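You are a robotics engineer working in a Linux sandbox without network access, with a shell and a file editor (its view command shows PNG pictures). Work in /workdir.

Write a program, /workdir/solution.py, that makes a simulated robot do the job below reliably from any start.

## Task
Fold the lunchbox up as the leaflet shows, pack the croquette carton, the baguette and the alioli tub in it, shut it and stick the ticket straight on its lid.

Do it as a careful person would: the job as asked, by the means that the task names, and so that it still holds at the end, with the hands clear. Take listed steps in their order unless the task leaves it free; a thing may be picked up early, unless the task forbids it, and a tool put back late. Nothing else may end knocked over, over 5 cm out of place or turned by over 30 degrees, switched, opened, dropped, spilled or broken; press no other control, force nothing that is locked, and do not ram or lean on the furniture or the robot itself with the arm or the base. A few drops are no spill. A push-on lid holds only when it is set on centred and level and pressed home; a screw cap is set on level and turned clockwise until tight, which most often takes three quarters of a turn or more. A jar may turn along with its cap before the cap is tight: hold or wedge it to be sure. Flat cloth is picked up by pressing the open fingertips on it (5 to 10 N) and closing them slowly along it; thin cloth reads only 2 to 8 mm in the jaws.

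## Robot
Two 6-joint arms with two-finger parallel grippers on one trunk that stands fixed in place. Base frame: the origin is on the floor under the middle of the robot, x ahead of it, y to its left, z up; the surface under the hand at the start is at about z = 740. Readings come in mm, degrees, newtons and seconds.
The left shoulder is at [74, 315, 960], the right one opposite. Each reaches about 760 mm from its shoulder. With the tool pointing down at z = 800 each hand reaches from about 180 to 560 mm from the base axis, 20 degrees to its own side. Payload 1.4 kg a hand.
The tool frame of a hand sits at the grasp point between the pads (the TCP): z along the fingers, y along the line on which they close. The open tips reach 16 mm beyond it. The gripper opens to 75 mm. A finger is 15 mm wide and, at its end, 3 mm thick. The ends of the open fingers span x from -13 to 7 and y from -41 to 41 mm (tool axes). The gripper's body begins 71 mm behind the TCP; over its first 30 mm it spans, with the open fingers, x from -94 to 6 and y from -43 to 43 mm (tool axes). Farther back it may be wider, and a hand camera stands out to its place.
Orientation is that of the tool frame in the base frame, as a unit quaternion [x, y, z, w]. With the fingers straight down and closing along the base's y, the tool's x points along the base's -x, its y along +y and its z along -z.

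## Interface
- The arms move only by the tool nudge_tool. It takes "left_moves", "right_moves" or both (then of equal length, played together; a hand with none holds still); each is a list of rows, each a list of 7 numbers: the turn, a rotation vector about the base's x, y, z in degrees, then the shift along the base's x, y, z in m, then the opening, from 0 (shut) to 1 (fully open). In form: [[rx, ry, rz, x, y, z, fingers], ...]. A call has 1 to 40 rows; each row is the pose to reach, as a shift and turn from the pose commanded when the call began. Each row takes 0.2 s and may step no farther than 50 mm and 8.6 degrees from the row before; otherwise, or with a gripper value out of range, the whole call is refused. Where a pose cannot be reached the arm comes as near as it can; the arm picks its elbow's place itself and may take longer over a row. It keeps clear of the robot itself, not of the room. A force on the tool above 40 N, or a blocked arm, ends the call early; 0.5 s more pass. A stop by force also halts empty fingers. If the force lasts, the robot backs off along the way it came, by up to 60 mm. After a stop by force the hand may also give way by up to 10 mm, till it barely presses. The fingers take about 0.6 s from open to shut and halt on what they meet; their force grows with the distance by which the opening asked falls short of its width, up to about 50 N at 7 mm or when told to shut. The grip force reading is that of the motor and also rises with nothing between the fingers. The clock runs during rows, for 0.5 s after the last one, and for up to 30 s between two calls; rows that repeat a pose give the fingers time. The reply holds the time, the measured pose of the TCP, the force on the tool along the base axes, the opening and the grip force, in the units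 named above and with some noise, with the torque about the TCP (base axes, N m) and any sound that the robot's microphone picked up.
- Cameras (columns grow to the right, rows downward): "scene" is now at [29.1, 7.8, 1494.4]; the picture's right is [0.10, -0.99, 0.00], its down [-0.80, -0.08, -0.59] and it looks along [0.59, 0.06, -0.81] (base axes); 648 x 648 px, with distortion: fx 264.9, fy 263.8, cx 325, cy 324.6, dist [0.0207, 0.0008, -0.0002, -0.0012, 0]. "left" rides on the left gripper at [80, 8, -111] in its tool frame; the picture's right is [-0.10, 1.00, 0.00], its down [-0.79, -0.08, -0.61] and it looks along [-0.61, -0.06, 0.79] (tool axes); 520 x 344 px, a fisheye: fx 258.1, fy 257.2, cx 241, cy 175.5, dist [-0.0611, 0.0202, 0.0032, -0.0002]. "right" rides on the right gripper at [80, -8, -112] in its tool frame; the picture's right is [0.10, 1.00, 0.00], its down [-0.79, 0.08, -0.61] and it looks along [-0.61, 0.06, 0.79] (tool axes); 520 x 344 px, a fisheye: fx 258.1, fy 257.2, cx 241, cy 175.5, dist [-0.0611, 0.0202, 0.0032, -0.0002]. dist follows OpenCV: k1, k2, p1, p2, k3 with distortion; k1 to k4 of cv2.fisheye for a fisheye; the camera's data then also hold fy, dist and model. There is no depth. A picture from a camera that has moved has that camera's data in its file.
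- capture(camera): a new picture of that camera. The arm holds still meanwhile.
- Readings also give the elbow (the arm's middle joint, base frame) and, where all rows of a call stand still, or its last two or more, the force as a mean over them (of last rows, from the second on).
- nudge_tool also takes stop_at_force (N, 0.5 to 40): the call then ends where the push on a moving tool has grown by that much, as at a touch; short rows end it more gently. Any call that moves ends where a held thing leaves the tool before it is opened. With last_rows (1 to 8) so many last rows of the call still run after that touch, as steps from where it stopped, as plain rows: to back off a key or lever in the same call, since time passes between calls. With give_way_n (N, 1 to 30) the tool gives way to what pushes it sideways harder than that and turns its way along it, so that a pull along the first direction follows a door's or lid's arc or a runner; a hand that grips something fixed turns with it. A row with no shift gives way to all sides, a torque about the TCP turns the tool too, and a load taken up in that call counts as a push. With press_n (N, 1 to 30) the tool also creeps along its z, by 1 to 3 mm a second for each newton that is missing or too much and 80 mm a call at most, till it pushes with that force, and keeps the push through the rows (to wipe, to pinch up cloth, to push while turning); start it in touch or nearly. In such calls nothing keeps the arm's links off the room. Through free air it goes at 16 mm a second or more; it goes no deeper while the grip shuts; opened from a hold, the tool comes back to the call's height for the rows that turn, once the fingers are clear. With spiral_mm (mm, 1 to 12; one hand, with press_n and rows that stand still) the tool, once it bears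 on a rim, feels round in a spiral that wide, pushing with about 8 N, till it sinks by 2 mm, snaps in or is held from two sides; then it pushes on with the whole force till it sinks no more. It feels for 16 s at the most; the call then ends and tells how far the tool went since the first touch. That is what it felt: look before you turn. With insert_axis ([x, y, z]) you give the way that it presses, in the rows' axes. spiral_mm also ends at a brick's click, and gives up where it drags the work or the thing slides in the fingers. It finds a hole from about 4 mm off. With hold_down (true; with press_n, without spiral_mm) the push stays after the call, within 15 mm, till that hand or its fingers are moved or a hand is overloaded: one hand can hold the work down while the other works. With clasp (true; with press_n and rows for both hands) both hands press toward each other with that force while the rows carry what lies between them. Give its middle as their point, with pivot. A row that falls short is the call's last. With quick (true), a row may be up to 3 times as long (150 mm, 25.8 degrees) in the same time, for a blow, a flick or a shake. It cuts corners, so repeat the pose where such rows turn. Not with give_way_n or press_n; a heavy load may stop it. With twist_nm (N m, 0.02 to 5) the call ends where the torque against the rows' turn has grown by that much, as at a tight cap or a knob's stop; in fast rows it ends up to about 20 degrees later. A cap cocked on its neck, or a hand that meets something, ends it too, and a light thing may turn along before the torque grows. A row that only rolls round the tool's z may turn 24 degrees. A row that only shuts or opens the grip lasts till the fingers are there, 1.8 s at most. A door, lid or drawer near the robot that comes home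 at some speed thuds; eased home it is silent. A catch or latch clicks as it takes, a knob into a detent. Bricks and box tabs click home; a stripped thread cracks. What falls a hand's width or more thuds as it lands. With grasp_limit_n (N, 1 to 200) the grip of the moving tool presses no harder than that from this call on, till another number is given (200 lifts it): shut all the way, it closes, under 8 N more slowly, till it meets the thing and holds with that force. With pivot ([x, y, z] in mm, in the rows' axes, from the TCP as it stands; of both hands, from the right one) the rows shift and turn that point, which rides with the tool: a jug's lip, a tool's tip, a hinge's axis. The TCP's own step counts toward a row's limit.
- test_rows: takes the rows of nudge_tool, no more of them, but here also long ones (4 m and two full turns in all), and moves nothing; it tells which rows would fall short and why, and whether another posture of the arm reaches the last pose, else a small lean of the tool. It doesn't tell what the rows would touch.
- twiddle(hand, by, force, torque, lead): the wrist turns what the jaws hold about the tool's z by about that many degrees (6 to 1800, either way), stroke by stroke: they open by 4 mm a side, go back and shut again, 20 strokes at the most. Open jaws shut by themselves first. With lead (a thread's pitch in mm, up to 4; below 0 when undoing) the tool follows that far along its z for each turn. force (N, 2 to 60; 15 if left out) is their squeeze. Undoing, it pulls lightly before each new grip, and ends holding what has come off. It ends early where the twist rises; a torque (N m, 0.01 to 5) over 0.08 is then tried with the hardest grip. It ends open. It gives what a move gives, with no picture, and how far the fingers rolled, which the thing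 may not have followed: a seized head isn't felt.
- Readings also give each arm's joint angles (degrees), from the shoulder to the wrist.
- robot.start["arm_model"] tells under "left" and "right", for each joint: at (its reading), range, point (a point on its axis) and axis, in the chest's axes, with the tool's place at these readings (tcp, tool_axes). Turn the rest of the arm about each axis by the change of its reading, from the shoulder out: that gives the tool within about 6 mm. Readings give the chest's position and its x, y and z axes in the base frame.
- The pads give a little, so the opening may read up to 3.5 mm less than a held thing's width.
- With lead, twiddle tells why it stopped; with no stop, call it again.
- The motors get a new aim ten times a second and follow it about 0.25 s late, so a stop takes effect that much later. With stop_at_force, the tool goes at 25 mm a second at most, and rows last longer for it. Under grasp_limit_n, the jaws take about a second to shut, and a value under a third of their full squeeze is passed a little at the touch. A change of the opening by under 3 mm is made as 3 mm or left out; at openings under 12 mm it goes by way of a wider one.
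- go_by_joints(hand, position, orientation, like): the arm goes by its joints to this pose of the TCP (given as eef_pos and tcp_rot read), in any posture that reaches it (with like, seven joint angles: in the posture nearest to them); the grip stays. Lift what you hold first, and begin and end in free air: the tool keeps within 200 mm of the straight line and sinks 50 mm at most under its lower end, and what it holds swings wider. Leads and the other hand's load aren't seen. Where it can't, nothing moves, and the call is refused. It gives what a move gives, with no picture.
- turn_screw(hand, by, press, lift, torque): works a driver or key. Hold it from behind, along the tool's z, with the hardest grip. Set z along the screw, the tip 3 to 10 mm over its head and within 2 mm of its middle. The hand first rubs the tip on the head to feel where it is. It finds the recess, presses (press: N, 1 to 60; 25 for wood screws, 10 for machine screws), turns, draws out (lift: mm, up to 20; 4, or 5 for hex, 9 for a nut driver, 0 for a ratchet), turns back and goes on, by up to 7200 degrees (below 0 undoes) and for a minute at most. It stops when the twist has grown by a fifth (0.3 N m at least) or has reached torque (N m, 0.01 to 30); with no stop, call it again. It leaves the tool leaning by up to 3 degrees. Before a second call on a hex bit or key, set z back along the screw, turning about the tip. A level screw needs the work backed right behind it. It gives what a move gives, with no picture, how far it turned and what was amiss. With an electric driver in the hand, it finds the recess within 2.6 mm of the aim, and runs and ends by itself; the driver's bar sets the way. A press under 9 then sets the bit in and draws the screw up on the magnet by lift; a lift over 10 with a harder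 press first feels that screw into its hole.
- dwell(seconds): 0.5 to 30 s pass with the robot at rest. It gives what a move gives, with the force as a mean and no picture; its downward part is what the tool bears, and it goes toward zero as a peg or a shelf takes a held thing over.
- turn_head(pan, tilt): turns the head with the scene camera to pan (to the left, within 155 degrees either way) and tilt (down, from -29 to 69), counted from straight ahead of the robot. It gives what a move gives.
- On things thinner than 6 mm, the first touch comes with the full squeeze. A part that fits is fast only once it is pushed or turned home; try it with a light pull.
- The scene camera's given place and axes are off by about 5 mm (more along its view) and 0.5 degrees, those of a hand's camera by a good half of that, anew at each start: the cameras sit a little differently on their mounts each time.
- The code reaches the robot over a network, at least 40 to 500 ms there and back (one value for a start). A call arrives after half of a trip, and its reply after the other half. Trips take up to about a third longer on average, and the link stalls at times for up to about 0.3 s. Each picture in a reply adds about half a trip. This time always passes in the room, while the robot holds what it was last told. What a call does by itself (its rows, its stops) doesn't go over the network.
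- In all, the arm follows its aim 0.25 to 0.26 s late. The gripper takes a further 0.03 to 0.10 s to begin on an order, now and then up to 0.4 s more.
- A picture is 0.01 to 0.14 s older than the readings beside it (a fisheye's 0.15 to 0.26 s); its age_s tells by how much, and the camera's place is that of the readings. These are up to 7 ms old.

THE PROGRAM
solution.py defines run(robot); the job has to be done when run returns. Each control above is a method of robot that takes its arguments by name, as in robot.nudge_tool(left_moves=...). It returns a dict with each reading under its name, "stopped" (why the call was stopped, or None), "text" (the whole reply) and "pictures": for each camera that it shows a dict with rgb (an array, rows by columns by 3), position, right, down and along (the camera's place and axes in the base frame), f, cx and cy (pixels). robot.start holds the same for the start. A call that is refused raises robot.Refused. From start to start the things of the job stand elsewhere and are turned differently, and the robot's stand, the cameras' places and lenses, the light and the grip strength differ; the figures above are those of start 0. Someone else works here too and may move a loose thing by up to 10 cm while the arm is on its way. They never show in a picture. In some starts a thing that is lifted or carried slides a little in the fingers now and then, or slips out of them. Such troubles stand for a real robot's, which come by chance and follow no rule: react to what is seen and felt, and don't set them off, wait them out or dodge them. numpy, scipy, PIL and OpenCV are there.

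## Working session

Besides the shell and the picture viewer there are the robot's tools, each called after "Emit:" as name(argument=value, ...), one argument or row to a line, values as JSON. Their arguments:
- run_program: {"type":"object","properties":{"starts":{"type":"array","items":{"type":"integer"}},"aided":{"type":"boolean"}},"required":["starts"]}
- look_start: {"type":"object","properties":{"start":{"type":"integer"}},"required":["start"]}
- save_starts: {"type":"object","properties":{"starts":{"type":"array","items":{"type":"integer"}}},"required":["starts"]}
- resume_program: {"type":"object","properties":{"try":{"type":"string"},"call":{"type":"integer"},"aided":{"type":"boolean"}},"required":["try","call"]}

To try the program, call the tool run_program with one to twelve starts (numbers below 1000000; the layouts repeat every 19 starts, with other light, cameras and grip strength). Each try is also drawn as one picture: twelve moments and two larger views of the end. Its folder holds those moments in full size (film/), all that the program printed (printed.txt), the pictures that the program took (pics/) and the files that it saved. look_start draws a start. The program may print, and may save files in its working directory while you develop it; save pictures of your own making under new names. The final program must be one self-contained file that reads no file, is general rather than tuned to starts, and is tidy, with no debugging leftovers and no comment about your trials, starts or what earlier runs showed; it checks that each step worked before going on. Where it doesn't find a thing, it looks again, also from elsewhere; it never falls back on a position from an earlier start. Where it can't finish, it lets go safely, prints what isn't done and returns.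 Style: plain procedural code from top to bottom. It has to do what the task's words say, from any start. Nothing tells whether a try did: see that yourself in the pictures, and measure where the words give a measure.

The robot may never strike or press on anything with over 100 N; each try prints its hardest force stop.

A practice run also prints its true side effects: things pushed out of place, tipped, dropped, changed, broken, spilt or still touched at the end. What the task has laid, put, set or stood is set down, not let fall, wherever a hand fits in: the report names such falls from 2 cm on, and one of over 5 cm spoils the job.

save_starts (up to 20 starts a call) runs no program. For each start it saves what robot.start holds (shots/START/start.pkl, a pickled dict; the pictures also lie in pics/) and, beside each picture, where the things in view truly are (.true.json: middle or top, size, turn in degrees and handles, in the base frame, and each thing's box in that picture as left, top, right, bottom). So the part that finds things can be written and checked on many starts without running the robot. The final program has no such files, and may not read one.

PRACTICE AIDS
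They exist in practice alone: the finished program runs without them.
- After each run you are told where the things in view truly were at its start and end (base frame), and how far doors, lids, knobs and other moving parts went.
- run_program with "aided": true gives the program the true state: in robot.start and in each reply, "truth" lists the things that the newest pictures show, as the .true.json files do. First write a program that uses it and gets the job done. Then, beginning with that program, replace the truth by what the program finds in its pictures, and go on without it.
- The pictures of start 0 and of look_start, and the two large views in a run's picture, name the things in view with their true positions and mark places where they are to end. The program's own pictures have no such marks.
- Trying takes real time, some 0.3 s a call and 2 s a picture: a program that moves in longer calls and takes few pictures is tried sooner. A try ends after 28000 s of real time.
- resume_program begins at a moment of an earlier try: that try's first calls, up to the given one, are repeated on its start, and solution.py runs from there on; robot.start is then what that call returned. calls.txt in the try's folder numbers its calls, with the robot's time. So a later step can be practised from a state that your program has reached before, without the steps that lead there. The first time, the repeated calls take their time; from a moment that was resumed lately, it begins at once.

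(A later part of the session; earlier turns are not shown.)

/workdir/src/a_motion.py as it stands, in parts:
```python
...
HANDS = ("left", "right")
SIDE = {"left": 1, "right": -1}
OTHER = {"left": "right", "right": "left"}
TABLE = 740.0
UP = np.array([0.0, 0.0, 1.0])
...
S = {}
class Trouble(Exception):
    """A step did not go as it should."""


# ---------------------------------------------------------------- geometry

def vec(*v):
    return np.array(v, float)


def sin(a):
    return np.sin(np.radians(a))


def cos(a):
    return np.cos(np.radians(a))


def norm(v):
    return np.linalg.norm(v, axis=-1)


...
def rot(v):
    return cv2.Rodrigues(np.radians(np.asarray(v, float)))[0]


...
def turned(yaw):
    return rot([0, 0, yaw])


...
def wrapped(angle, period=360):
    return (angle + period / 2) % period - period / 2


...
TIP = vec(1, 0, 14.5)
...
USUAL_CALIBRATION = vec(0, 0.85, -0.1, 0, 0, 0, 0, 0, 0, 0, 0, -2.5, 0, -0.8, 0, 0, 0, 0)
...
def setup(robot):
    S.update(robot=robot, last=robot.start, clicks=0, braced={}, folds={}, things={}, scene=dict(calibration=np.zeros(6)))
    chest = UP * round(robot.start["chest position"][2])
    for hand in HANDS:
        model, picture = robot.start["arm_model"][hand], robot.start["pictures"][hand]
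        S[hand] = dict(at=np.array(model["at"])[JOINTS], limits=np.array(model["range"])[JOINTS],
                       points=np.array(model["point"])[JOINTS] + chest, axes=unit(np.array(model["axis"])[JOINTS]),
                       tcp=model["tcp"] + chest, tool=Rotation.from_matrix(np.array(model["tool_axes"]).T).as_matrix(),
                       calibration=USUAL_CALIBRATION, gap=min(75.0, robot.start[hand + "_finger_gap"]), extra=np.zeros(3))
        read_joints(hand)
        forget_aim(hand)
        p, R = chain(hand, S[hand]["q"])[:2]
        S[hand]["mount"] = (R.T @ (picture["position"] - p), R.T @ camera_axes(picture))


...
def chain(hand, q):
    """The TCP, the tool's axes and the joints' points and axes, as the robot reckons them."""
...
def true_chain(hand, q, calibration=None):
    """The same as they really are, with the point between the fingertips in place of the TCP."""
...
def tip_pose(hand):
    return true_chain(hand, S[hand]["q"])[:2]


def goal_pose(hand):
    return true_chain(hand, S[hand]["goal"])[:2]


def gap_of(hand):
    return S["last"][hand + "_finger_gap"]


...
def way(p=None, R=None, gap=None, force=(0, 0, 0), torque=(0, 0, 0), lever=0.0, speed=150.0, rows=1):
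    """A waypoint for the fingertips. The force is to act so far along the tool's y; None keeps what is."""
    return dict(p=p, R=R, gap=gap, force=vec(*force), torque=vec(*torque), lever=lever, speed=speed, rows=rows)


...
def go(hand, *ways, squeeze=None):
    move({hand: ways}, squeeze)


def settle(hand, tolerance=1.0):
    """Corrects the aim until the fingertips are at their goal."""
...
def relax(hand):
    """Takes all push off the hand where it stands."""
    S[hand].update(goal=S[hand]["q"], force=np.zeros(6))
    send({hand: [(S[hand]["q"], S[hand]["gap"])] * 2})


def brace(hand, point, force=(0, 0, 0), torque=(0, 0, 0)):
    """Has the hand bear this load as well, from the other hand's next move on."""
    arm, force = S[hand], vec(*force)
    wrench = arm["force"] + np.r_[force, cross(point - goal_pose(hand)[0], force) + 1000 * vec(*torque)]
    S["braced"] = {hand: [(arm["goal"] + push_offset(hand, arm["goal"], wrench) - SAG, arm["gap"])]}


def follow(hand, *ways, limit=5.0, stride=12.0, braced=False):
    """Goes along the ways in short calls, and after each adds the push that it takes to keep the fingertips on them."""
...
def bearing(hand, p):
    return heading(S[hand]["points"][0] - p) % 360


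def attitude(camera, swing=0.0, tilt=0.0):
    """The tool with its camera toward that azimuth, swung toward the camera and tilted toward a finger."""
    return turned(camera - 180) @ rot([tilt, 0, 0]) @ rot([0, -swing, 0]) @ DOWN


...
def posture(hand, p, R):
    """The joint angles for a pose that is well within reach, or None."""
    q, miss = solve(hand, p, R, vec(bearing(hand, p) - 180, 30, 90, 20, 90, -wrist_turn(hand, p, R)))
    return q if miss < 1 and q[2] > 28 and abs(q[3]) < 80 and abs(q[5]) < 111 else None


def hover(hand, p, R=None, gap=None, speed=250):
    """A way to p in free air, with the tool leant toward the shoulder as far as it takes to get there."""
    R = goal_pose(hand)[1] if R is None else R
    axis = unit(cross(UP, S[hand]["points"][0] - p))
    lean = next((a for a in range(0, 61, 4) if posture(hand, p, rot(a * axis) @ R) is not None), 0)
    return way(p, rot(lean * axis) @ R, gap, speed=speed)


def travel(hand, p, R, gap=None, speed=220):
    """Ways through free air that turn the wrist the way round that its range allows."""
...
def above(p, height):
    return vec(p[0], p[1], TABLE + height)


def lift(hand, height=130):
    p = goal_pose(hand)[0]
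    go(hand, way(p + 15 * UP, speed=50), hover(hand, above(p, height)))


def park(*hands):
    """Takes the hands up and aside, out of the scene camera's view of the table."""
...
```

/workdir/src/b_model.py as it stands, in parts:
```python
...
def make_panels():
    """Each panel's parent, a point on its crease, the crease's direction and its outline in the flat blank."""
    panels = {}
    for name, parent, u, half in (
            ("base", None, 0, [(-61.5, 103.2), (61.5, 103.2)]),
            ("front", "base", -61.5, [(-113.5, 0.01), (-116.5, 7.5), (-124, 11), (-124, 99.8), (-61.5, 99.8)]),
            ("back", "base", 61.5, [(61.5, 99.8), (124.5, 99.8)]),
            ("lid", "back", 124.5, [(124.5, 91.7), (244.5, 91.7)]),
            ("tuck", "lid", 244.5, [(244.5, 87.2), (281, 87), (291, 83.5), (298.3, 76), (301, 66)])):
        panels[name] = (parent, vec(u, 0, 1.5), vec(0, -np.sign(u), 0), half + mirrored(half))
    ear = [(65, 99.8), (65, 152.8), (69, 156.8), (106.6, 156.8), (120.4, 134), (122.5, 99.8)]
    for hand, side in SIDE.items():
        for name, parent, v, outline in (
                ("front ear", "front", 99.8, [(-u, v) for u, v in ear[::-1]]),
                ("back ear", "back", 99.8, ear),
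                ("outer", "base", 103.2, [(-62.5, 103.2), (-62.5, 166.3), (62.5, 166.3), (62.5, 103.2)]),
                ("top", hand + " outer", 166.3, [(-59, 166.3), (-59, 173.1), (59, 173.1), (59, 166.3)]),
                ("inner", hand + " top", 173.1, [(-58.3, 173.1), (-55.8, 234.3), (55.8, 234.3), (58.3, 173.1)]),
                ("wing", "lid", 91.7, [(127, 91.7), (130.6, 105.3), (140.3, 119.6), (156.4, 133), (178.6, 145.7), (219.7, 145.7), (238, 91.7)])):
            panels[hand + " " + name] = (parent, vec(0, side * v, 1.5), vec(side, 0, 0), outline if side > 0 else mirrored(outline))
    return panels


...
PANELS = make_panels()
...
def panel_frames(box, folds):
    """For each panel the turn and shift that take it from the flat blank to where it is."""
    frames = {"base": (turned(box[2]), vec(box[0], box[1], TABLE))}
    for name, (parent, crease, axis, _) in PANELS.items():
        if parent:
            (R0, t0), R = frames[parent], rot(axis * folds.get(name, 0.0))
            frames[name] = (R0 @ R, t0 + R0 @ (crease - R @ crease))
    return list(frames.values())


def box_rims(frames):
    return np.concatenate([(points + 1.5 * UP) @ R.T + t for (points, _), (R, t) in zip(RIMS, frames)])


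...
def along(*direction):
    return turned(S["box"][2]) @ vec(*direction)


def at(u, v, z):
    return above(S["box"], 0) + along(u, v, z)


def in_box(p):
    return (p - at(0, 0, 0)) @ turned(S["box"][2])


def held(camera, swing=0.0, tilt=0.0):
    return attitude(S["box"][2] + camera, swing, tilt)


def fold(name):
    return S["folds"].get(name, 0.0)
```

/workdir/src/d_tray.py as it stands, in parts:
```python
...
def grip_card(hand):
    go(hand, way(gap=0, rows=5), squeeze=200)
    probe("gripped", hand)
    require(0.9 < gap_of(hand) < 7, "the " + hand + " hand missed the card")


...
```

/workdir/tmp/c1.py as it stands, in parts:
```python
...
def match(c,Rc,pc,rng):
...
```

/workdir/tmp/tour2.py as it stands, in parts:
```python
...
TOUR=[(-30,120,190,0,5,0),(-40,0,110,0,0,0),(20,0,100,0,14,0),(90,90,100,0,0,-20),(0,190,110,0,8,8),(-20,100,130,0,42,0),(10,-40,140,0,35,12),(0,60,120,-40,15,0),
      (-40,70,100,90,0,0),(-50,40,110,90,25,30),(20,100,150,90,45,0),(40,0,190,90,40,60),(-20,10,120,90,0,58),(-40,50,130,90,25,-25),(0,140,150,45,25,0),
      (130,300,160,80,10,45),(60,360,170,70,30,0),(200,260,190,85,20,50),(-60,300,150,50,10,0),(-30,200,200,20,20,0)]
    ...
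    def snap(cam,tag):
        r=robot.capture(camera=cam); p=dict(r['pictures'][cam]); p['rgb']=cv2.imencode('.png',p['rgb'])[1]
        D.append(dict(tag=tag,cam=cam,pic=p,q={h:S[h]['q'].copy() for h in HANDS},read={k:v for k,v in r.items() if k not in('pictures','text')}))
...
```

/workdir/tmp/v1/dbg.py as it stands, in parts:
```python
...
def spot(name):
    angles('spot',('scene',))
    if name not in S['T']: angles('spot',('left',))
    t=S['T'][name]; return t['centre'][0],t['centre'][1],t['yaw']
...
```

View /workdir/tmp/a.png

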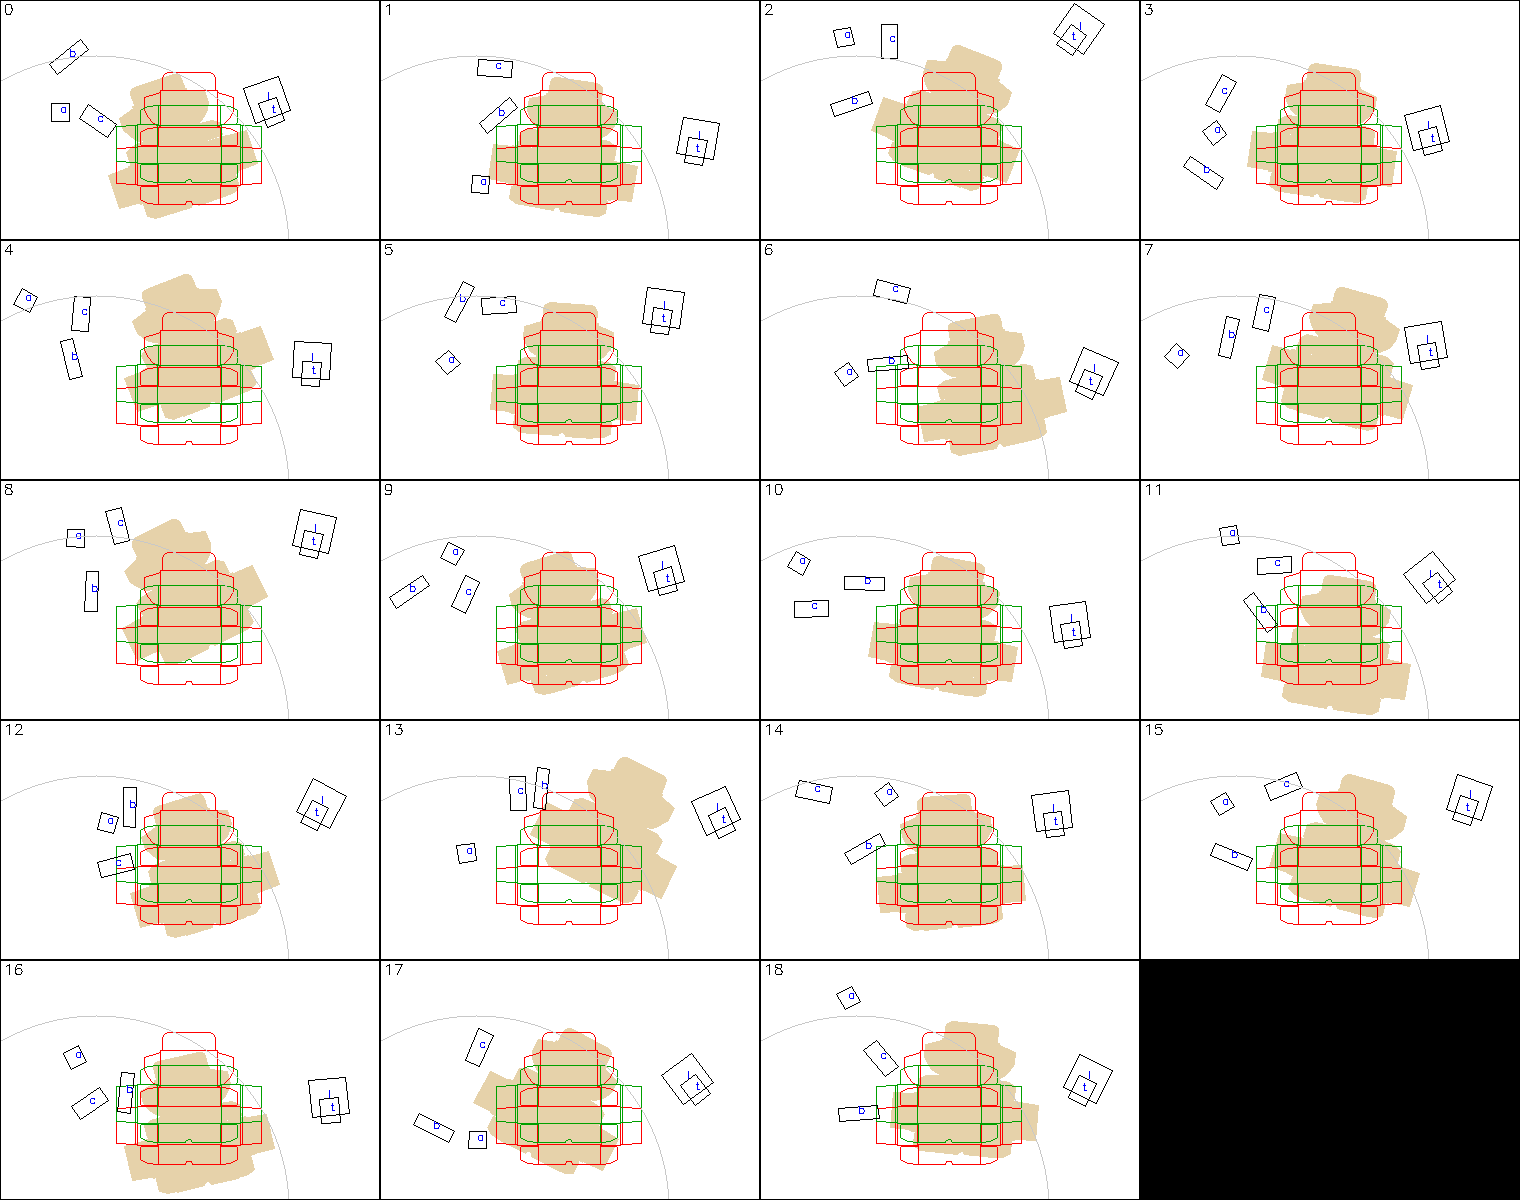

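```bash
cd /workdir && cat > src/e_pack.py <<'E'


# ---------------------------------------------------------------- the food

# The squeeze that each bears, how high the fingertips take it, its place in the box, and the hand's lean there.
FOODS = {"baguette": dict(squeeze=3.5, height=9, place=(32, -16), lean=15),
         "croquette carton": dict(squeeze=7, height=21, place=(-17, -28), lean=-3),
         "alioli tub": dict(squeeze=7, height=30, place=(-12, 57), lean=0)}


def from_shoulder(p):
    return norm(p[:2] - S["left"]["points"][0][:2])


def others_on_table(name):
    return [other for other in FOODS if other != name and other not in S["packed"]]


def fits(name, p, R, gap):
    """Whether the left hand gets there without touching the robot, the lunchbox or other food."""
    cloud = (np.concatenate(hand_shapes(gap)) - TIP) @ R.T + p
    rims = box_rims(panel_frames(S["box"], S["folds"]))
    return (posture("left", p, R) is not None and posture("left", p - 45 * R[:, 2] + 25 * UP, R) is not None
            and np.all((cloud[:, 0] > 200) | (cloud[:, 2] > 875))
            and np.all(norm(rims[rims[:, 2] > TABLE + 8, None] - cloud) > 10)
            and all(distance_to(other, cloud) > 3 for other in others_on_table(name)))


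def grasp_pose(name, bottom, camera, swing, lean=0):
    R = attitude(camera, swing, lean)
    return bottom + (FOODS[name]["height"] + 4 * sin(swing)) * UP - 9 * sin(swing) * vec(cos(camera), sin(camera), 0), R


def plan_grasp(name):
    """The azimuth, swing and gap with which the left hand can take the food, or None."""
    p, yaw = above(S["things"][name], 0), S["things"][name][2]
    turns = [0, -30, 30, -60, 60] if name == "alioli tub" else sorted((wrapped(yaw + k - bearing("left", p)) for k in (0, 180)), key=abs)
    for gap in (75, SIZES[name][1] + 14):
        for swing in range(12, 49, 6):
            for turn in turns:
                if fits(name, *grasp_pose(name, p, bearing("left", p) + turn, swing), gap):
                    return bearing("left", p) + turn, swing, gap
    return None


def pull_nearer(name):
    """Hooks two fingertips behind the food and draws it toward the shoulder; False if they cannot get there."""
    p, yaw = above(S["things"][name], 14), S["things"][name][2]
    camera = bearing("left", p) + (0 if name == "alioli tub" else wrapped(yaw + 90 - bearing("left", p), 180))
    pull = vec(cos(camera), sin(camera), 0)
    behind = p - (SIZES[name][1] / 2 + 32) * pull
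    swing = next((a for a in range(24, 55, 3) if fits(name, behind, attitude(camera, a), 45)), None)
    if swing is None or from_shoulder(p) < 520:
        return False
    R = attitude(camera, swing)
    go("left", *travel("left", above(behind + 50 * pull, 130), R, 45), hover("left", behind + 45 * UP, R, speed=100), squeeze=200)
    spot(name)
    settle("left")
    go("left", way(behind, R, speed=40))
    settle("left")
    probe("behind", "left")
    goal = behind + (from_shoulder(p) - 475) * vec(cos(bearing("left", p)), sin(bearing("left", p)), 0)
    R = attitude(camera, 24)
    go("left", *[hover("left", p, R, speed=45) for p in np.linspace(behind, goal, 5)[1:]])
    probe("pulled", "left")
    go("left", hover("left", goal - 8 * pull + 30 * UP, R, speed=60), hover("left", above(goal, 130), R))
    return True


def shut_gently(name):
    for _ in range(7):
        before = gap_of("left")
        go("left", way(gap=0, rows=4), squeeze=FOODS[name]["squeeze"])
        if before - gap_of("left") < 1:
            return


def holds(name):
    return gap_of("left") > 0.55 * SIZES[name][1]


def pick(name, may_clear=True):
    """Takes the food up in the left hand and tells the hand's swing."""
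    for _ in range(4):
        find_things()
        plan = plan_grasp(name)
        if plan:
            break
        if not pull_nearer(name):
            require(may_clear and others_on_table(name), "the " + name + " is out of reach")
            set_aside(min(others_on_table(name), key=lambda other: distance_to(other, above(S["things"][name], 0))), False)
    require(plan, "the " + name + " is out of reach")
    camera, swing, gap = plan
    p, R = grasp_pose(name, above(S["things"][name], 0), camera, swing)
    go("left", *travel("left", above(p - 60 * R[:, 2], 140), R, gap), way(p - 45 * R[:, 2] + 30 * UP, R), squeeze=200)
    yaw = S["things"][name][2]
    spot(name)
    p, R = grasp_pose(name, above(S["things"][name], 0), camera + wrapped(S["things"][name][2] - yaw, 180), swing)
    for back, speed in ((35, 60), (18, 40), (0, 30)):
        go("left", way(p - back * R[:, 2], R, speed=speed))
        settle("left")
    shut_gently(name)
    probe("gripped", "left")
    require(holds(name), "the fingers missed the " + name)
    S["held"] = (name, swing)
    go("left", way(p + 25 * UP, speed=40), hover("left", p + 55 * UP - 25 * R[:, 2] * (1, 1, 0), R, speed=80))
    probe("lifted", "left")
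    return swing


def carry(p, R):
    go("left", *travel("left", p, R, speed=130))
    require(holds(S["held"][0]), "the " + S["held"][0] + " slipped out of the fingers")


def set_down(p, R):
    settle("left")
    probe("above", "left")
    follow("left", way(p + UP, R, 0, speed=30), limit=2, stride=18)
    probe("down", "left")
    S["held"] = None
    go("left", way(gap=gap_of("left") + 6, rows=3), squeeze=200)
    go("left", way(p - 25 * R[:, 2], speed=30), way(p - 75 * R[:, 2], speed=80), way(above(p - 75 * R[:, 2], 130)))
    probe("left", "left")


def footprint():
    """The rims of the blank all along its way from where it lies to where it is folded."""
    boxes = [*np.linspace(S["box"], vec(325, 0, 0) + S["station"], 12), *np.linspace(vec(325, 0, 0), vec(405, 0, 0), 4) + S["station"]]
    return np.concatenate([box_rims(panel_frames(box, {"back": 35 * (k > 12)})) for k, box in enumerate(boxes)])


def put_on_table():
    """Sets the held food down on a free place near the left arm."""
    name, swing = S["held"]
    rims = box_rims(panel_frames(S["box"], S["folds"])) if fold("left outer") > 70 else footprint()
    best = (-1, None)
    for y in range(240, 461, 20):
        for x in range(500, 319, -30):
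            outline = block(-SIZES[name] / 2, SIZES[name] / 2, 9) + vec(x, y, TABLE + 20)
            S["things"][name] = vec(x, y, 0)
            room = min([35, distance_to(name, rims)] + [distance_to(other, outline) for other in others_on_table(name)])
            if room > best[0] and fits(name, *grasp_pose(name, vec(x, y, TABLE), 180, swing), 75):
                best = (room, vec(x, y, 0))
    require(best[0] > 0, "there is no room for the " + name)
    S["things"][name] = best[1]
    p, R = grasp_pose(name, above(best[1], 0), 180, swing)
    carry(above(p, goal_pose("left")[0][2] - TABLE), R)
    set_down(p, R)


def set_aside(name, may_clear=True):
    pick(name, may_clear)
    put_on_table()


def in_the_way():
    rims = footprint()
    return sorted((name for name in FOODS if distance_to(name, rims) < 28), key=lambda name: from_shoulder(S["things"][name]))


def clear_table():
    """Chooses where to fold, clear of the robot and the feeder, and moves the food that lies there."""
    find_things()
    offsets = [(true_chain(hand, q)[0] - chain(hand, q)[0])[0] for hand in HANDS for q in [posture(hand, vec(350, 0, 760), attitude(180))]]
    for y in range(0, 41, 10):
        S["station"] = vec(max(offsets[0] - 2, offsets[1] - 10, -5), y, 0)
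        if distance_to("feeder", box_rims(panel_frames(vec(400, 0, 0) + S["station"], {}))) > 40:
            break
    probe("station", S["station"], offsets)
    for name in in_the_way():
        if name in in_the_way():
            set_aside(name)
    find_things()


def pack(name):
    swing = pick(name)
    if swing > 30:
        put_on_table()
        swing = pick(name)
    go("left", hover("left", above(goal_pose("left")[0], 100), speed=100))
    carry(at(-15, 215, 110), held(90, swing))
    look()
    p, R = grasp_pose(name, at(*FOODS[name]["place"], 3), S["box"][2] + 90, swing, FOODS[name]["lean"])
    carry(above(p, 110), R)
    go("left", way(p + 68 * UP, speed=80))
    set_down(p, R)
    S["packed"].append(name)
    go("left", way(at(-20, 200, 150)))
E
cat > src/f_lid.py <<'E'


# ---------------------------------------------------------------- the lid

def lid_lean():
    """How far the lid leans forward from upright."""
    return fold("back") + fold("lid") - 90


def beside_lid(hand, out, forward, gap, **options):
    """A way for a hand that comes from the side, with its front fingertip so far ahead of the lid."""
    height, swing = {"left": (110, 74), "right": (132, 56)}[hand]
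    u = 62 - (height - 64.5) * sin(lid_lean()) - forward + gap / 2
    return way(at(u, SIDE[hand] * out, height), held(180 - 90 * SIDE[hand], swing), gap, **options)


def come_beside_lid(hand, w):
    if norm(goal_pose(hand)[0] - w["p"]) > 75:
        go(hand, *travel(hand, w["p"] + 40 * UP, held(180 - 90 * SIDE[hand], 35), w["gap"]), squeeze=200)
    go(hand, w)


def clamp_lid():
    come_beside_lid("left", beside_lid("left", 175, 20, 40))
    look()
    go("left", beside_lid("left", 165, 20, 40))
    settle("left")
    go("left", beside_lid("left", 79, 20, 40, speed=70))
    settle("left")
    grip_card("left")


def leave_lid(hand):
    relax(hand)
    out = abs(in_box(tip_pose(hand)[0])[1])
    go(hand, beside_lid(hand, out, 18, 30, rows=2), beside_lid(hand, out, 64, 75, rows=4))
    probe("opened", hand)
    go(hand, beside_lid(hand, 110, 64, 75, speed=60), beside_lid(hand, 175, 50, 75, speed=100))


def fold_wing(hand, top=154):
    def on_wing(angle, radius, gap, push):
        S["folds"][hand + " wing"] = angle
        return beside_lid(hand, 91.7 + radius * cos(angle) + 2 * sin(angle), radius * sin(angle) - 2 * cos(angle), gap,
                          force=-push * along(cos(angle), SIDE[hand] * sin(angle), 0), lever=-SIDE[hand] * gap / 2, speed=45)

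    come_beside_lid(hand, beside_lid(hand, 175, -22, 0))
    go(hand, beside_lid(hand, 122, -22, 0, speed=80))
    settle(hand)
    for place in ((0, 30, 0, 0.5), (25, 31, 0, 2), (50, 32, 18, 2.5), (75, 33, 44, 2.5), (100, 34, 46, 2.5), (125, 35, 38, 2.5), (top, 36, 36 * sin(top) + 3.5, 1.2)):
        follow(hand, on_wing(*place), braced=True, limit=2.5)
        probe("wing %d" % place[0], hand)
    brace(OTHER[hand], at(0, 0, 0))
    S["folds"][hand + " wing"] = 82
    leave_lid(hand)
    look()


def on_tuck(knee, angle, radius, gap=0.0, lean=None, push=0.0, press=0.0, moment=0.0, rows=1):
    """A way for the right hand's upper fingertip on the outside of the tuck flap, whose crease is at u = knee."""
    S["folds"]["tuck"] = angle
    lean = angle if lean is None else lean
    p = at(knee - radius * sin(angle) - gap / 2 * cos(lean), 10, 184.5 + radius * cos(angle) - gap / 2 * sin(lean))
    force = along(-push * cos(angle), 0, -push * sin(angle) - press)
    return way(p, held(270, 42, -lean), gap, force, along(0, -moment, 0), -gap / 2, 60, rows)


def crease_tuck():
    """Folds the tuck flap while the left hand holds the lid, and ends with the flap in the right hand."""
    p, R = tip_pose("left")
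    p, normal = in_box(p), R[:, 1] @ turned(S["box"][2])
    knee = p[0] - normal[1:] @ (vec(10, 184.5) - p[1:]) / normal[0]
    w = on_tuck(knee, 0, 17)
    go("right", way(at(45, -190, 215), held(270, 45), 45), way(w["p"] + along(0, -100, 20), w["R"]), way(w["p"], speed=80))
    settle("right")
    grip_card("right")
    brace("left", w["p"], torque=along(0, 0.15, 0))
    go("right", *[on_tuck(knee, angle, 17, moment=0.27) for angle in (15, 40, 62, 80)])
    probe("rolled", "right")
    brace("left", w["p"])
    go("right", on_tuck(knee, 45, 20, 0, 50), on_tuck(knee, 40, 30, 30, 60), on_tuck(knee, 45, 41, 30, 70))
    for angle, push in ((70, 3.5), (95, 6), (115, 6), (135, 6), (150, 6)):
        follow("right", on_tuck(knee, angle, 41, 30, 76, push), limit=2.5, braced=True)
        probe("push %d" % angle, "right")
    brace("left", w["p"])
    go("right", on_tuck(knee, 125, 41, 30, 76, 2), on_tuck(knee, 95, 41, 36, 76), on_tuck(knee, 85, 24, 40, 77),
       on_tuck(knee, 79, 22, rows=4), on_tuck(knee, 79, 22, press=9, rows=2))
    probe("handle", "right")


def crease_lid_flaps():
    clamp_lid()
    fold_wing("right")
    crease_tuck()
    leave_lid("left")
    fold_wing("left")
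    relax("right")
    p = tip_pose("right")[0] - 8 * UP
    go("right", way(p, held(270, 42, -72), 41, rows=4), way(p + along(-55, -30, 0), held(270, 42, -66), speed=80))
    S["folds"]["tuck"] = 85
    look()


def on_knee(lean, press, clear=0.0, speed=50, rows=1):
    """A way for the back of the right hand's lower finger on the crease between lid and tuck flap."""
    S["folds"]["lid"] = lean
    p = at(80 - 121 * sin(lean), 0, 63.5 + 120 * cos(lean) + clear + np.interp(lean, (73, 90), (0, 5)))
    return way(p, held(270, 42, -52), 0, along(-0.44 * press * max(0, 1 - lean / 25), 0, -press), speed=speed, rows=rows)


def crease_lid():
    start = lid_lean()
    w = on_knee(start, 0, 25, 120)
    go("right", *travel("right", above(at(-30, -40, 0), 245), w["R"], 0, 100), w, on_knee(start, 0, 8))
    settle("right")
    go("right", on_knee(start, 0, speed=20), on_knee(start, 5, rows=2))
    for lean, press in ((12, 5), (25, 4.5), (40, 4), (60, 3), (81, 3.5)):
        if lean > start:
            follow("right", on_knee(lean, press), limit=2, stride=20)
            probe("lid %d" % lean, "right")
    go("right", on_knee(60, 0.5), on_knee(45, 0, 20))
    look()


def astride_knee(lean, tuck, radius=42.0, gap=None, tilt=None):
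    """A way for the right hand with one fingertip on the tuck flap and the other on the lid."""
    S["folds"].update(lid=lean, tuck=tuck)
    knee = vec(62 - 120 * sin(lean), -5, 64.5 + 120 * cos(lean))
    on_lid, on_flap = (vec(cos(angle), 0, sin(angle)) for angle in (lean, lean + tuck))
    tip = knee + radius * vec(-sin(lean + tuck), 0, cos(lean + tuck)) + 1.5 * on_flap
    tilt = max(0, lean + tuck / 2 - 90) if tilt is None else tilt
    gap = gap or (1.5 + (knee - tip) @ on_lid) / cos(lean - tilt)
    force = -max(0, lean - 45) / 10 * on_lid - max(0, tuck - 88) / 12 * on_flap
    return way(at(*tip + gap / 2 * vec(cos(tilt), 0, sin(tilt))), held(270, 18, -tilt), gap, along(*force), speed=50)


def on_lid(lean, press, rows=1):
    """A way for the right hand's back fingertip on the outside of the lid."""
    S["folds"].update(lid=lean, tuck=90)
    p = at(62 - 95 * sin(lean) + 2 * cos(lean) - 33 * cos(20), -5, 64.5 + 95 * cos(lean) + 2 * sin(lean) - 33 * sin(20))
    return way(p, held(270, 15, -20), 66, -press * UP, lever=-33, speed=45, rows=rows)


def shut_lid():
    start = lid_lean()
    w = astride_knee(start, 80, gap=70, tilt=start - 32)
    go("right", *travel("right", w["p"] + along(-15, 0, 50), w["R"], 70, 120), way(w["p"] + along(-8, 0, 25)))
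    settle("right")
    go("right", w)
    probe("astride", "right")
    for place in ((start + 2, 100), (max(start + 3, 54), 112), (59, 113), (64, 112, 38), (70, 106, 31)):
        follow("right", astride_knee(*place), limit=2)
        probe("lid %d" % place[0], "right")
    for lean in (73, 81, 89):
        follow("right", on_lid(lean, 3), limit=3)
        probe("lid %d" % lean, "right")
    go("right", on_lid(90, 8), on_lid(90, 8, 3), on_lid(90, 15), on_lid(90, 15, 3))
    probe("pressed", "right")
    go("right", way(rows=3), way(goal_pose("right")[0] + 25 * UP, speed=40), way(at(0, -60, 230), held(250, 35)))
    look()
E
cat > src/g_ticket.py <<'E'


# ---------------------------------------------------------------- the ticket

def ticket_end():
    """Where the fingertips take the end of the ticket that stands out from the feeder."""
    return above(S["things"]["ticket"], 75) + turned(S["things"]["ticket"][2]) @ vec(-26, 0, 0)


def take_ticket():
    """Peels the ticket off the feeder with the right hand and tells the hand's swing."""
    find_things()
    p, yaw = ticket_end(), S["things"]["ticket"][2]
    for swing in (0, 15, 30, 45, 60, -15):
        R = attitude(yaw + 270, swing, -62)
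        postures = [posture("right", p - back * R[:, 2], R) for back in (0, 55)]
        if all(q is not None and q[2] < 135 for q in postures):
            break
    go("right", *travel("right", p - 60 * R[:, 2] + 90 * UP, attitude(yaw + 260, swing / 2, -30), 41), way(p - 55 * R[:, 2] + 25 * UP, R), squeeze=200)
    spot("ticket")
    p, R = ticket_end(), attitude(S["things"]["ticket"][2] + 270, swing, -62)
    for back, speed in ((35, 80), (0, 40)):
        go("right", way(p - back * R[:, 2], R, speed=speed))
        settle("right")
    go("right", way(gap=0, rows=5))
    probe("gripped", "right")
    go("right", *[way(p + turned(yaw) @ vec(ahead, 0, height), speed=30) for ahead, height in ((0, 20), (5, 35), (5, 50), (0, 80))])
    probe("peeled", "right")
    return swing


def dab(u, press):
    p = at(u, -20, 66.5)
    go("left", way(p + 22 * UP, held(90, 30), 18, speed=80), way(p + 5 * UP, speed=50), way(p, speed=20),
       way(force=-press * UP, rows=3), way(force=-press * UP, rows=3))
    probe("dab", "left")


def end_dab():
    go("left", way(rows=2), way(goal_pose("left")[0] + 20 * UP, speed=40))


def stick_ticket():
    R = held(270, take_ticket(), -60)
    go("left", *travel("left", at(5, 120, 190), held(100, 50), 75), squeeze=200)
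    go("right", way(at(-20, -20, 160), R, speed=120))
    look()
    for height, u in ((130, -18), (112, -18), (100, -18), (90, -20), (80, -22), (73, -23)):
        go("right", way(at(u, -20, height), speed=30))
        settle("right")
        probe("lower", "right")
    go("left", way(at(22, 10, 130), held(90, 30), 22))
    dab(22, 5)
    go("right", way(goal_pose("right")[0] + along(2, 0, 6), gap=15, rows=3), way(at(-32, -20, 79), speed=25), way(at(-60, -20, 79), speed=25))
    probe("back", "right")
    go("right", way(at(-60, -130, 150), held(250, 20, -40)))
    for u in (2, -18, -24):
        end_dab()
        dab(u, 6)
    end_dab()
    go("left", way(at(0, 30, 130)))
    look()
    S["stuck"] = True
E
cat > src/h_run.py <<'E'


# ---------------------------------------------------------------- the job

def latched(hand):
    return fold(hand + " outer") > 80 and fold(hand + " top") + fold(hand + " inner") > 165


# What is to be done, the step that does it with its argument, and how to tell that it is done.
STEPS = [("find the lunchbox", calibrate_scene, (), lambda: "found" in S),
         *[("calibrate the " + hand + " arm", calibrate_arm, (hand,), lambda hand: "calibrated" in S[hand]) for hand in HANDS],
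         ("make room", clear_table, (), lambda: "station" in S and not in_the_way()),
         *[("fold the " + hand + " back ear", fold_back_ear, (hand,), lambda hand: fold(hand + " back ear") > 78) for hand in HANDS],
         ("crease the back wall", crease_back_wall, (), lambda: fold("back") > 26),
         ("crease the front wall", crease_front_wall, (), lambda: fold("front") > 66),
         *[("fold the " + hand + " front ear", fold_front_ear, (hand,), lambda hand: fold(hand + " front ear") > 75) for hand in HANDS[::-1]],
         *[("crease the " + hand + " side", crease_side, (hand,), lambda hand: fold(hand + " outer") > 22) for hand in HANDS],
         ("close the right side", close_right_side, (), lambda: latched("right")),
         ("close the left side", close_left_side, (), lambda: latched("left")),
         *[("pack the " + name, pack, (name,), lambda name: name in S["packed"]) for name in FOODS],
         ("fold the lid's flaps", crease_lid_flaps, (), lambda: min(fold("left wing"), fold("right wing"), fold("tuck")) > 62),
         ("crease the lid", crease_lid, (), lambda: lid_lean() > 33),
         ("shut the lid", shut_lid, (), lambda: lid_lean() > 84),
         ("stick the ticket on", stick_ticket, (), lambda: "stuck" in S)]


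def withdraw():
    """Sets down what is held, lets go and takes both hands clear."""
    S.update(braced={}, anchor=None)
    for hand in HANDS:
        relax(hand)
    if S["held"] and holds(S["held"][0]):
        lift("left", 110)
        put_on_table()
    S["held"] = None
    for hand in sorted(HANDS, key=lambda hand: -tip_pose(hand)[0][2]):
        go(hand, way(tip_pose(hand)[0] + 2 * UP, gap=min(75, gap_of(hand) + 25), rows=3), squeeze=200)
        lift(hand, max(130, tip_pose(hand)[0][2] - TABLE + 30))
    park(*HANDS)


def perform(task, step, arguments, done):
    """Tries a step up to four times, each time after a new look at everything, and tells whether it is done."""
    for attempt in range(4):
        try:
            if attempt:
                withdraw()
                survey()
            if not done(*arguments):
                step(*arguments)
            if done(*arguments):
                return True
            print(task + ": it did not take")
        except (Trouble, S["robot"].Refused) as trouble:
            print(task + ":", trouble)
    return False


def run(robot):
    setup(robot)
    for number, step in enumerate(STEPS):
        if not perform(*step):
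            print("Not done:", ", ".join(task for task, *_ in STEPS[number:]))
            break
    try:
        withdraw()
    except (Trouble, robot.Refused) as trouble:
        print("The hands could not be taken clear:", trouble)
E
python3 - <<'E'
s=open('/workdir/src/a_motion.py').read()
s=s.replace('''    """A step did not go as it should."""

''','''    """A step did not go as it should."""


def require(condition, complaint):
    if not condition:
        raise Trouble(complaint)

''')
s=s.replace('''    S.update(robot=robot, last=robot.start, clicks=0, braced={}, folds={}, things={}, scene=dict(calibration=np.zeros(6)))''','''    S.update(robot=robot, last=robot.start, clicks=0, braced={}, anchor=None, held=None, packed=[], folds={}, things={},
             scene=dict(calibration=np.zeros(6)))''')
open('/workdir/src/a_motion.py','w').write(s)
s=open('/workdir/src/b_model.py').read()
s=s.replace('''            ("base", None, 0, [''','''            ("base", "table", 61.5, [''')
s=s.replace('''    frames = {"base": (turned(box[2]), vec(box[0], box[1], TABLE))}
    for name, (parent, crease, axis, _) in PANELS.items():
        if parent:
            (R0, t0), R = frames[parent], rot(axis * folds.get(name, 0.0))
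            frames[name] = (R0 @ R, t0 + R0 @ (crease - R @ crease))
    return list(frames.values())''','''    frames = {"table": (turned(box[2]), vec(box[0], box[1], TABLE))}
    for name, (parent, crease, axis, _) in PANELS.items():
        (R0, t0), R = frames[parent], rot(axis * folds.get(name, 0.0))
        frames[name] = (R0 @ R, t0 + R0 @ (crease - R @ crease))
    return list(frames.values())[1:]''')
s+='''

# ---------------------------------------------------------------- the other things
# Each is kept as its middle's x and y and the heading of its length.

SIZES = {"baguette": vec(129, 41, 31), "croquette carton": vec(110, 52, 32), "alioli tub": vec(56, 56, 43),
         "ticket": vec(80, 60, 75), "feeder": vec(118, 120, 75)}


def distance_to(name, points):
    place, size = S["things"][name], SIZES[name]
    local = (points - above(place, size[2] / 2)) @ turned(place[2])
    return norm(np.maximum(np.abs(local) - size / 2, 0)).min()
'''
open('/workdir/src/b_model.py','w').write(s)
s=open('/workdir/src/c_sight.py').read()
s=s.replace('''def robot_parts(camera):
    """Clouds of points whose hulls cover the robot."""
    parts = []
    for hand in HANDS:
        p, R, joints, _ = true_chain(hand, S[hand]["q"])
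        half, rail = gap_of(hand) / 2, max(45, gap_of(hand) / 2 + 18)
        finger = np.concatenate([block((max(z - 19, -80), half, z), (7, half + min(8 - 0.3 * z, 24), z), 2) for z in np.linspace(-70, 16, 7)])
        shapes = [finger, finger * [1, -1, 1], block((-96, -rail, -100), (7, rail, -69))]
        if hand != camera:
            shapes += [block((-76, -32, -240), (-12, 32, -85)), block((-10, -10, -132), (75, 10, -108)), block((70, -26, -136), (106, 26, -100))]
            parts += [np.concatenate([block(q - 42, q + 42, 2) for q in np.linspace(joints[i], joints[i + 1], 5)]) for i in (1, 2, 3)]
        parts += [(shape - TIP) @ R.T + p for shape in shapes]
''','''def hand_shapes(gap):
    """Clouds of points in the tool's frame for the two fingers, their rail, the wrist, the camera's stalk and the camera."""
    half, rail = gap / 2, max(45, gap / 2 + 18)
    finger = np.concatenate([block((max(z - 19, -80), half, z), (7, half + min(8 - 0.3 * z, 24), z), 2) for z in np.linspace(-70, 16, 7)])
    return [finger, finger * [1, -1, 1], block((-96, -rail, -100), (7, rail, -69)), block((-76, -32, -240), (-12, 32, -85)),
            block((-10, -10, -132), (75, 10, -108)), block((70, -26, -136), (106, 26, -100))]


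def robot_parts(camera):
    """Clouds of points whose hulls cover the robot."""
    parts = []
    for hand in HANDS:
        p, R, joints, _ = true_chain(hand, S[hand]["q"])
        parts += [(shape - TIP) @ R.T + p for shape in hand_shapes(gap_of(hand))[:3 if hand == camera else 6]]
        if hand != camera:
            parts += [np.concatenate([block(q - 42, q + 42, 2) for q in np.linspace(joints[i], joints[i + 1], 5)]) for i in (1, 2, 3)]
''')
s=s.replace('''    S["box"] = vec(350, 0, 0)
    view = snap("scene")''','''    park(*HANDS)
    S["box"] = vec(350, 0, 0)
    view = snap("scene")''')
s=s.replace('''    if (np.abs(errors(x)) < 1).sum() < max(100, 0.6 * match["shown"]):
        raise Trouble("the flat lunchbox was not found")
''','''    require((np.abs(errors(x)) < 1).sum() > max(100, 0.6 * match["shown"]), "the flat lunchbox was not found")
    S["found"] = True
''')
s=s.replace('''    if (np.abs(errors(x)) < 1).sum() < 0.5 * sum(m["shown"] for m in matches):
        raise Trouble("the pictures of the " + hand + " hand do not fit the flat lunchbox")
    S[hand]["calibration"] = USUAL_CALIBRATION + x
    probe("arm", hand, x.round(1), (np.abs(errors(x)) < 1).sum(), sum(m["shown"] for m in matches))
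''','''    probe("arm", x.round(1), (np.abs(errors(x)) < 1).sum(), sum(m["shown"] for m in matches))
    require((np.abs(errors(x)) < 1).sum() > 0.5 * sum(m["shown"] for m in matches), "its pictures do not fit the flat lunchbox")
    S[hand].update(calibration=USUAL_CALIBRATION + x, calibrated=True)


def calibrate_arm(hand):
    """Has the hand look at the flat blank from many places, to learn where its fingertips and camera really are."""
    s, box, views = SIDE[hand], S["box"], []
    centre = vec(np.clip(box[0], 355, 400), np.clip(box[1], -50, 50), TABLE)
    for ahead, aside, height, turn, swing, tilt in TOUR:
        go(hand, way(centre + vec(ahead, s * aside, height), attitude(180 - s * turn, swing, s * tilt), speed=250), way(rows=3))
        views.append(snap(hand))
    calibrate_scene()
    require(norm(S["box"] - box) < 2.5, "the lunchbox was moved meanwhile")
    fit_arm(hand, views)
''')
open('/workdir/src/c_sight.py','w').write(s)
E
```

```text
(no output)
```

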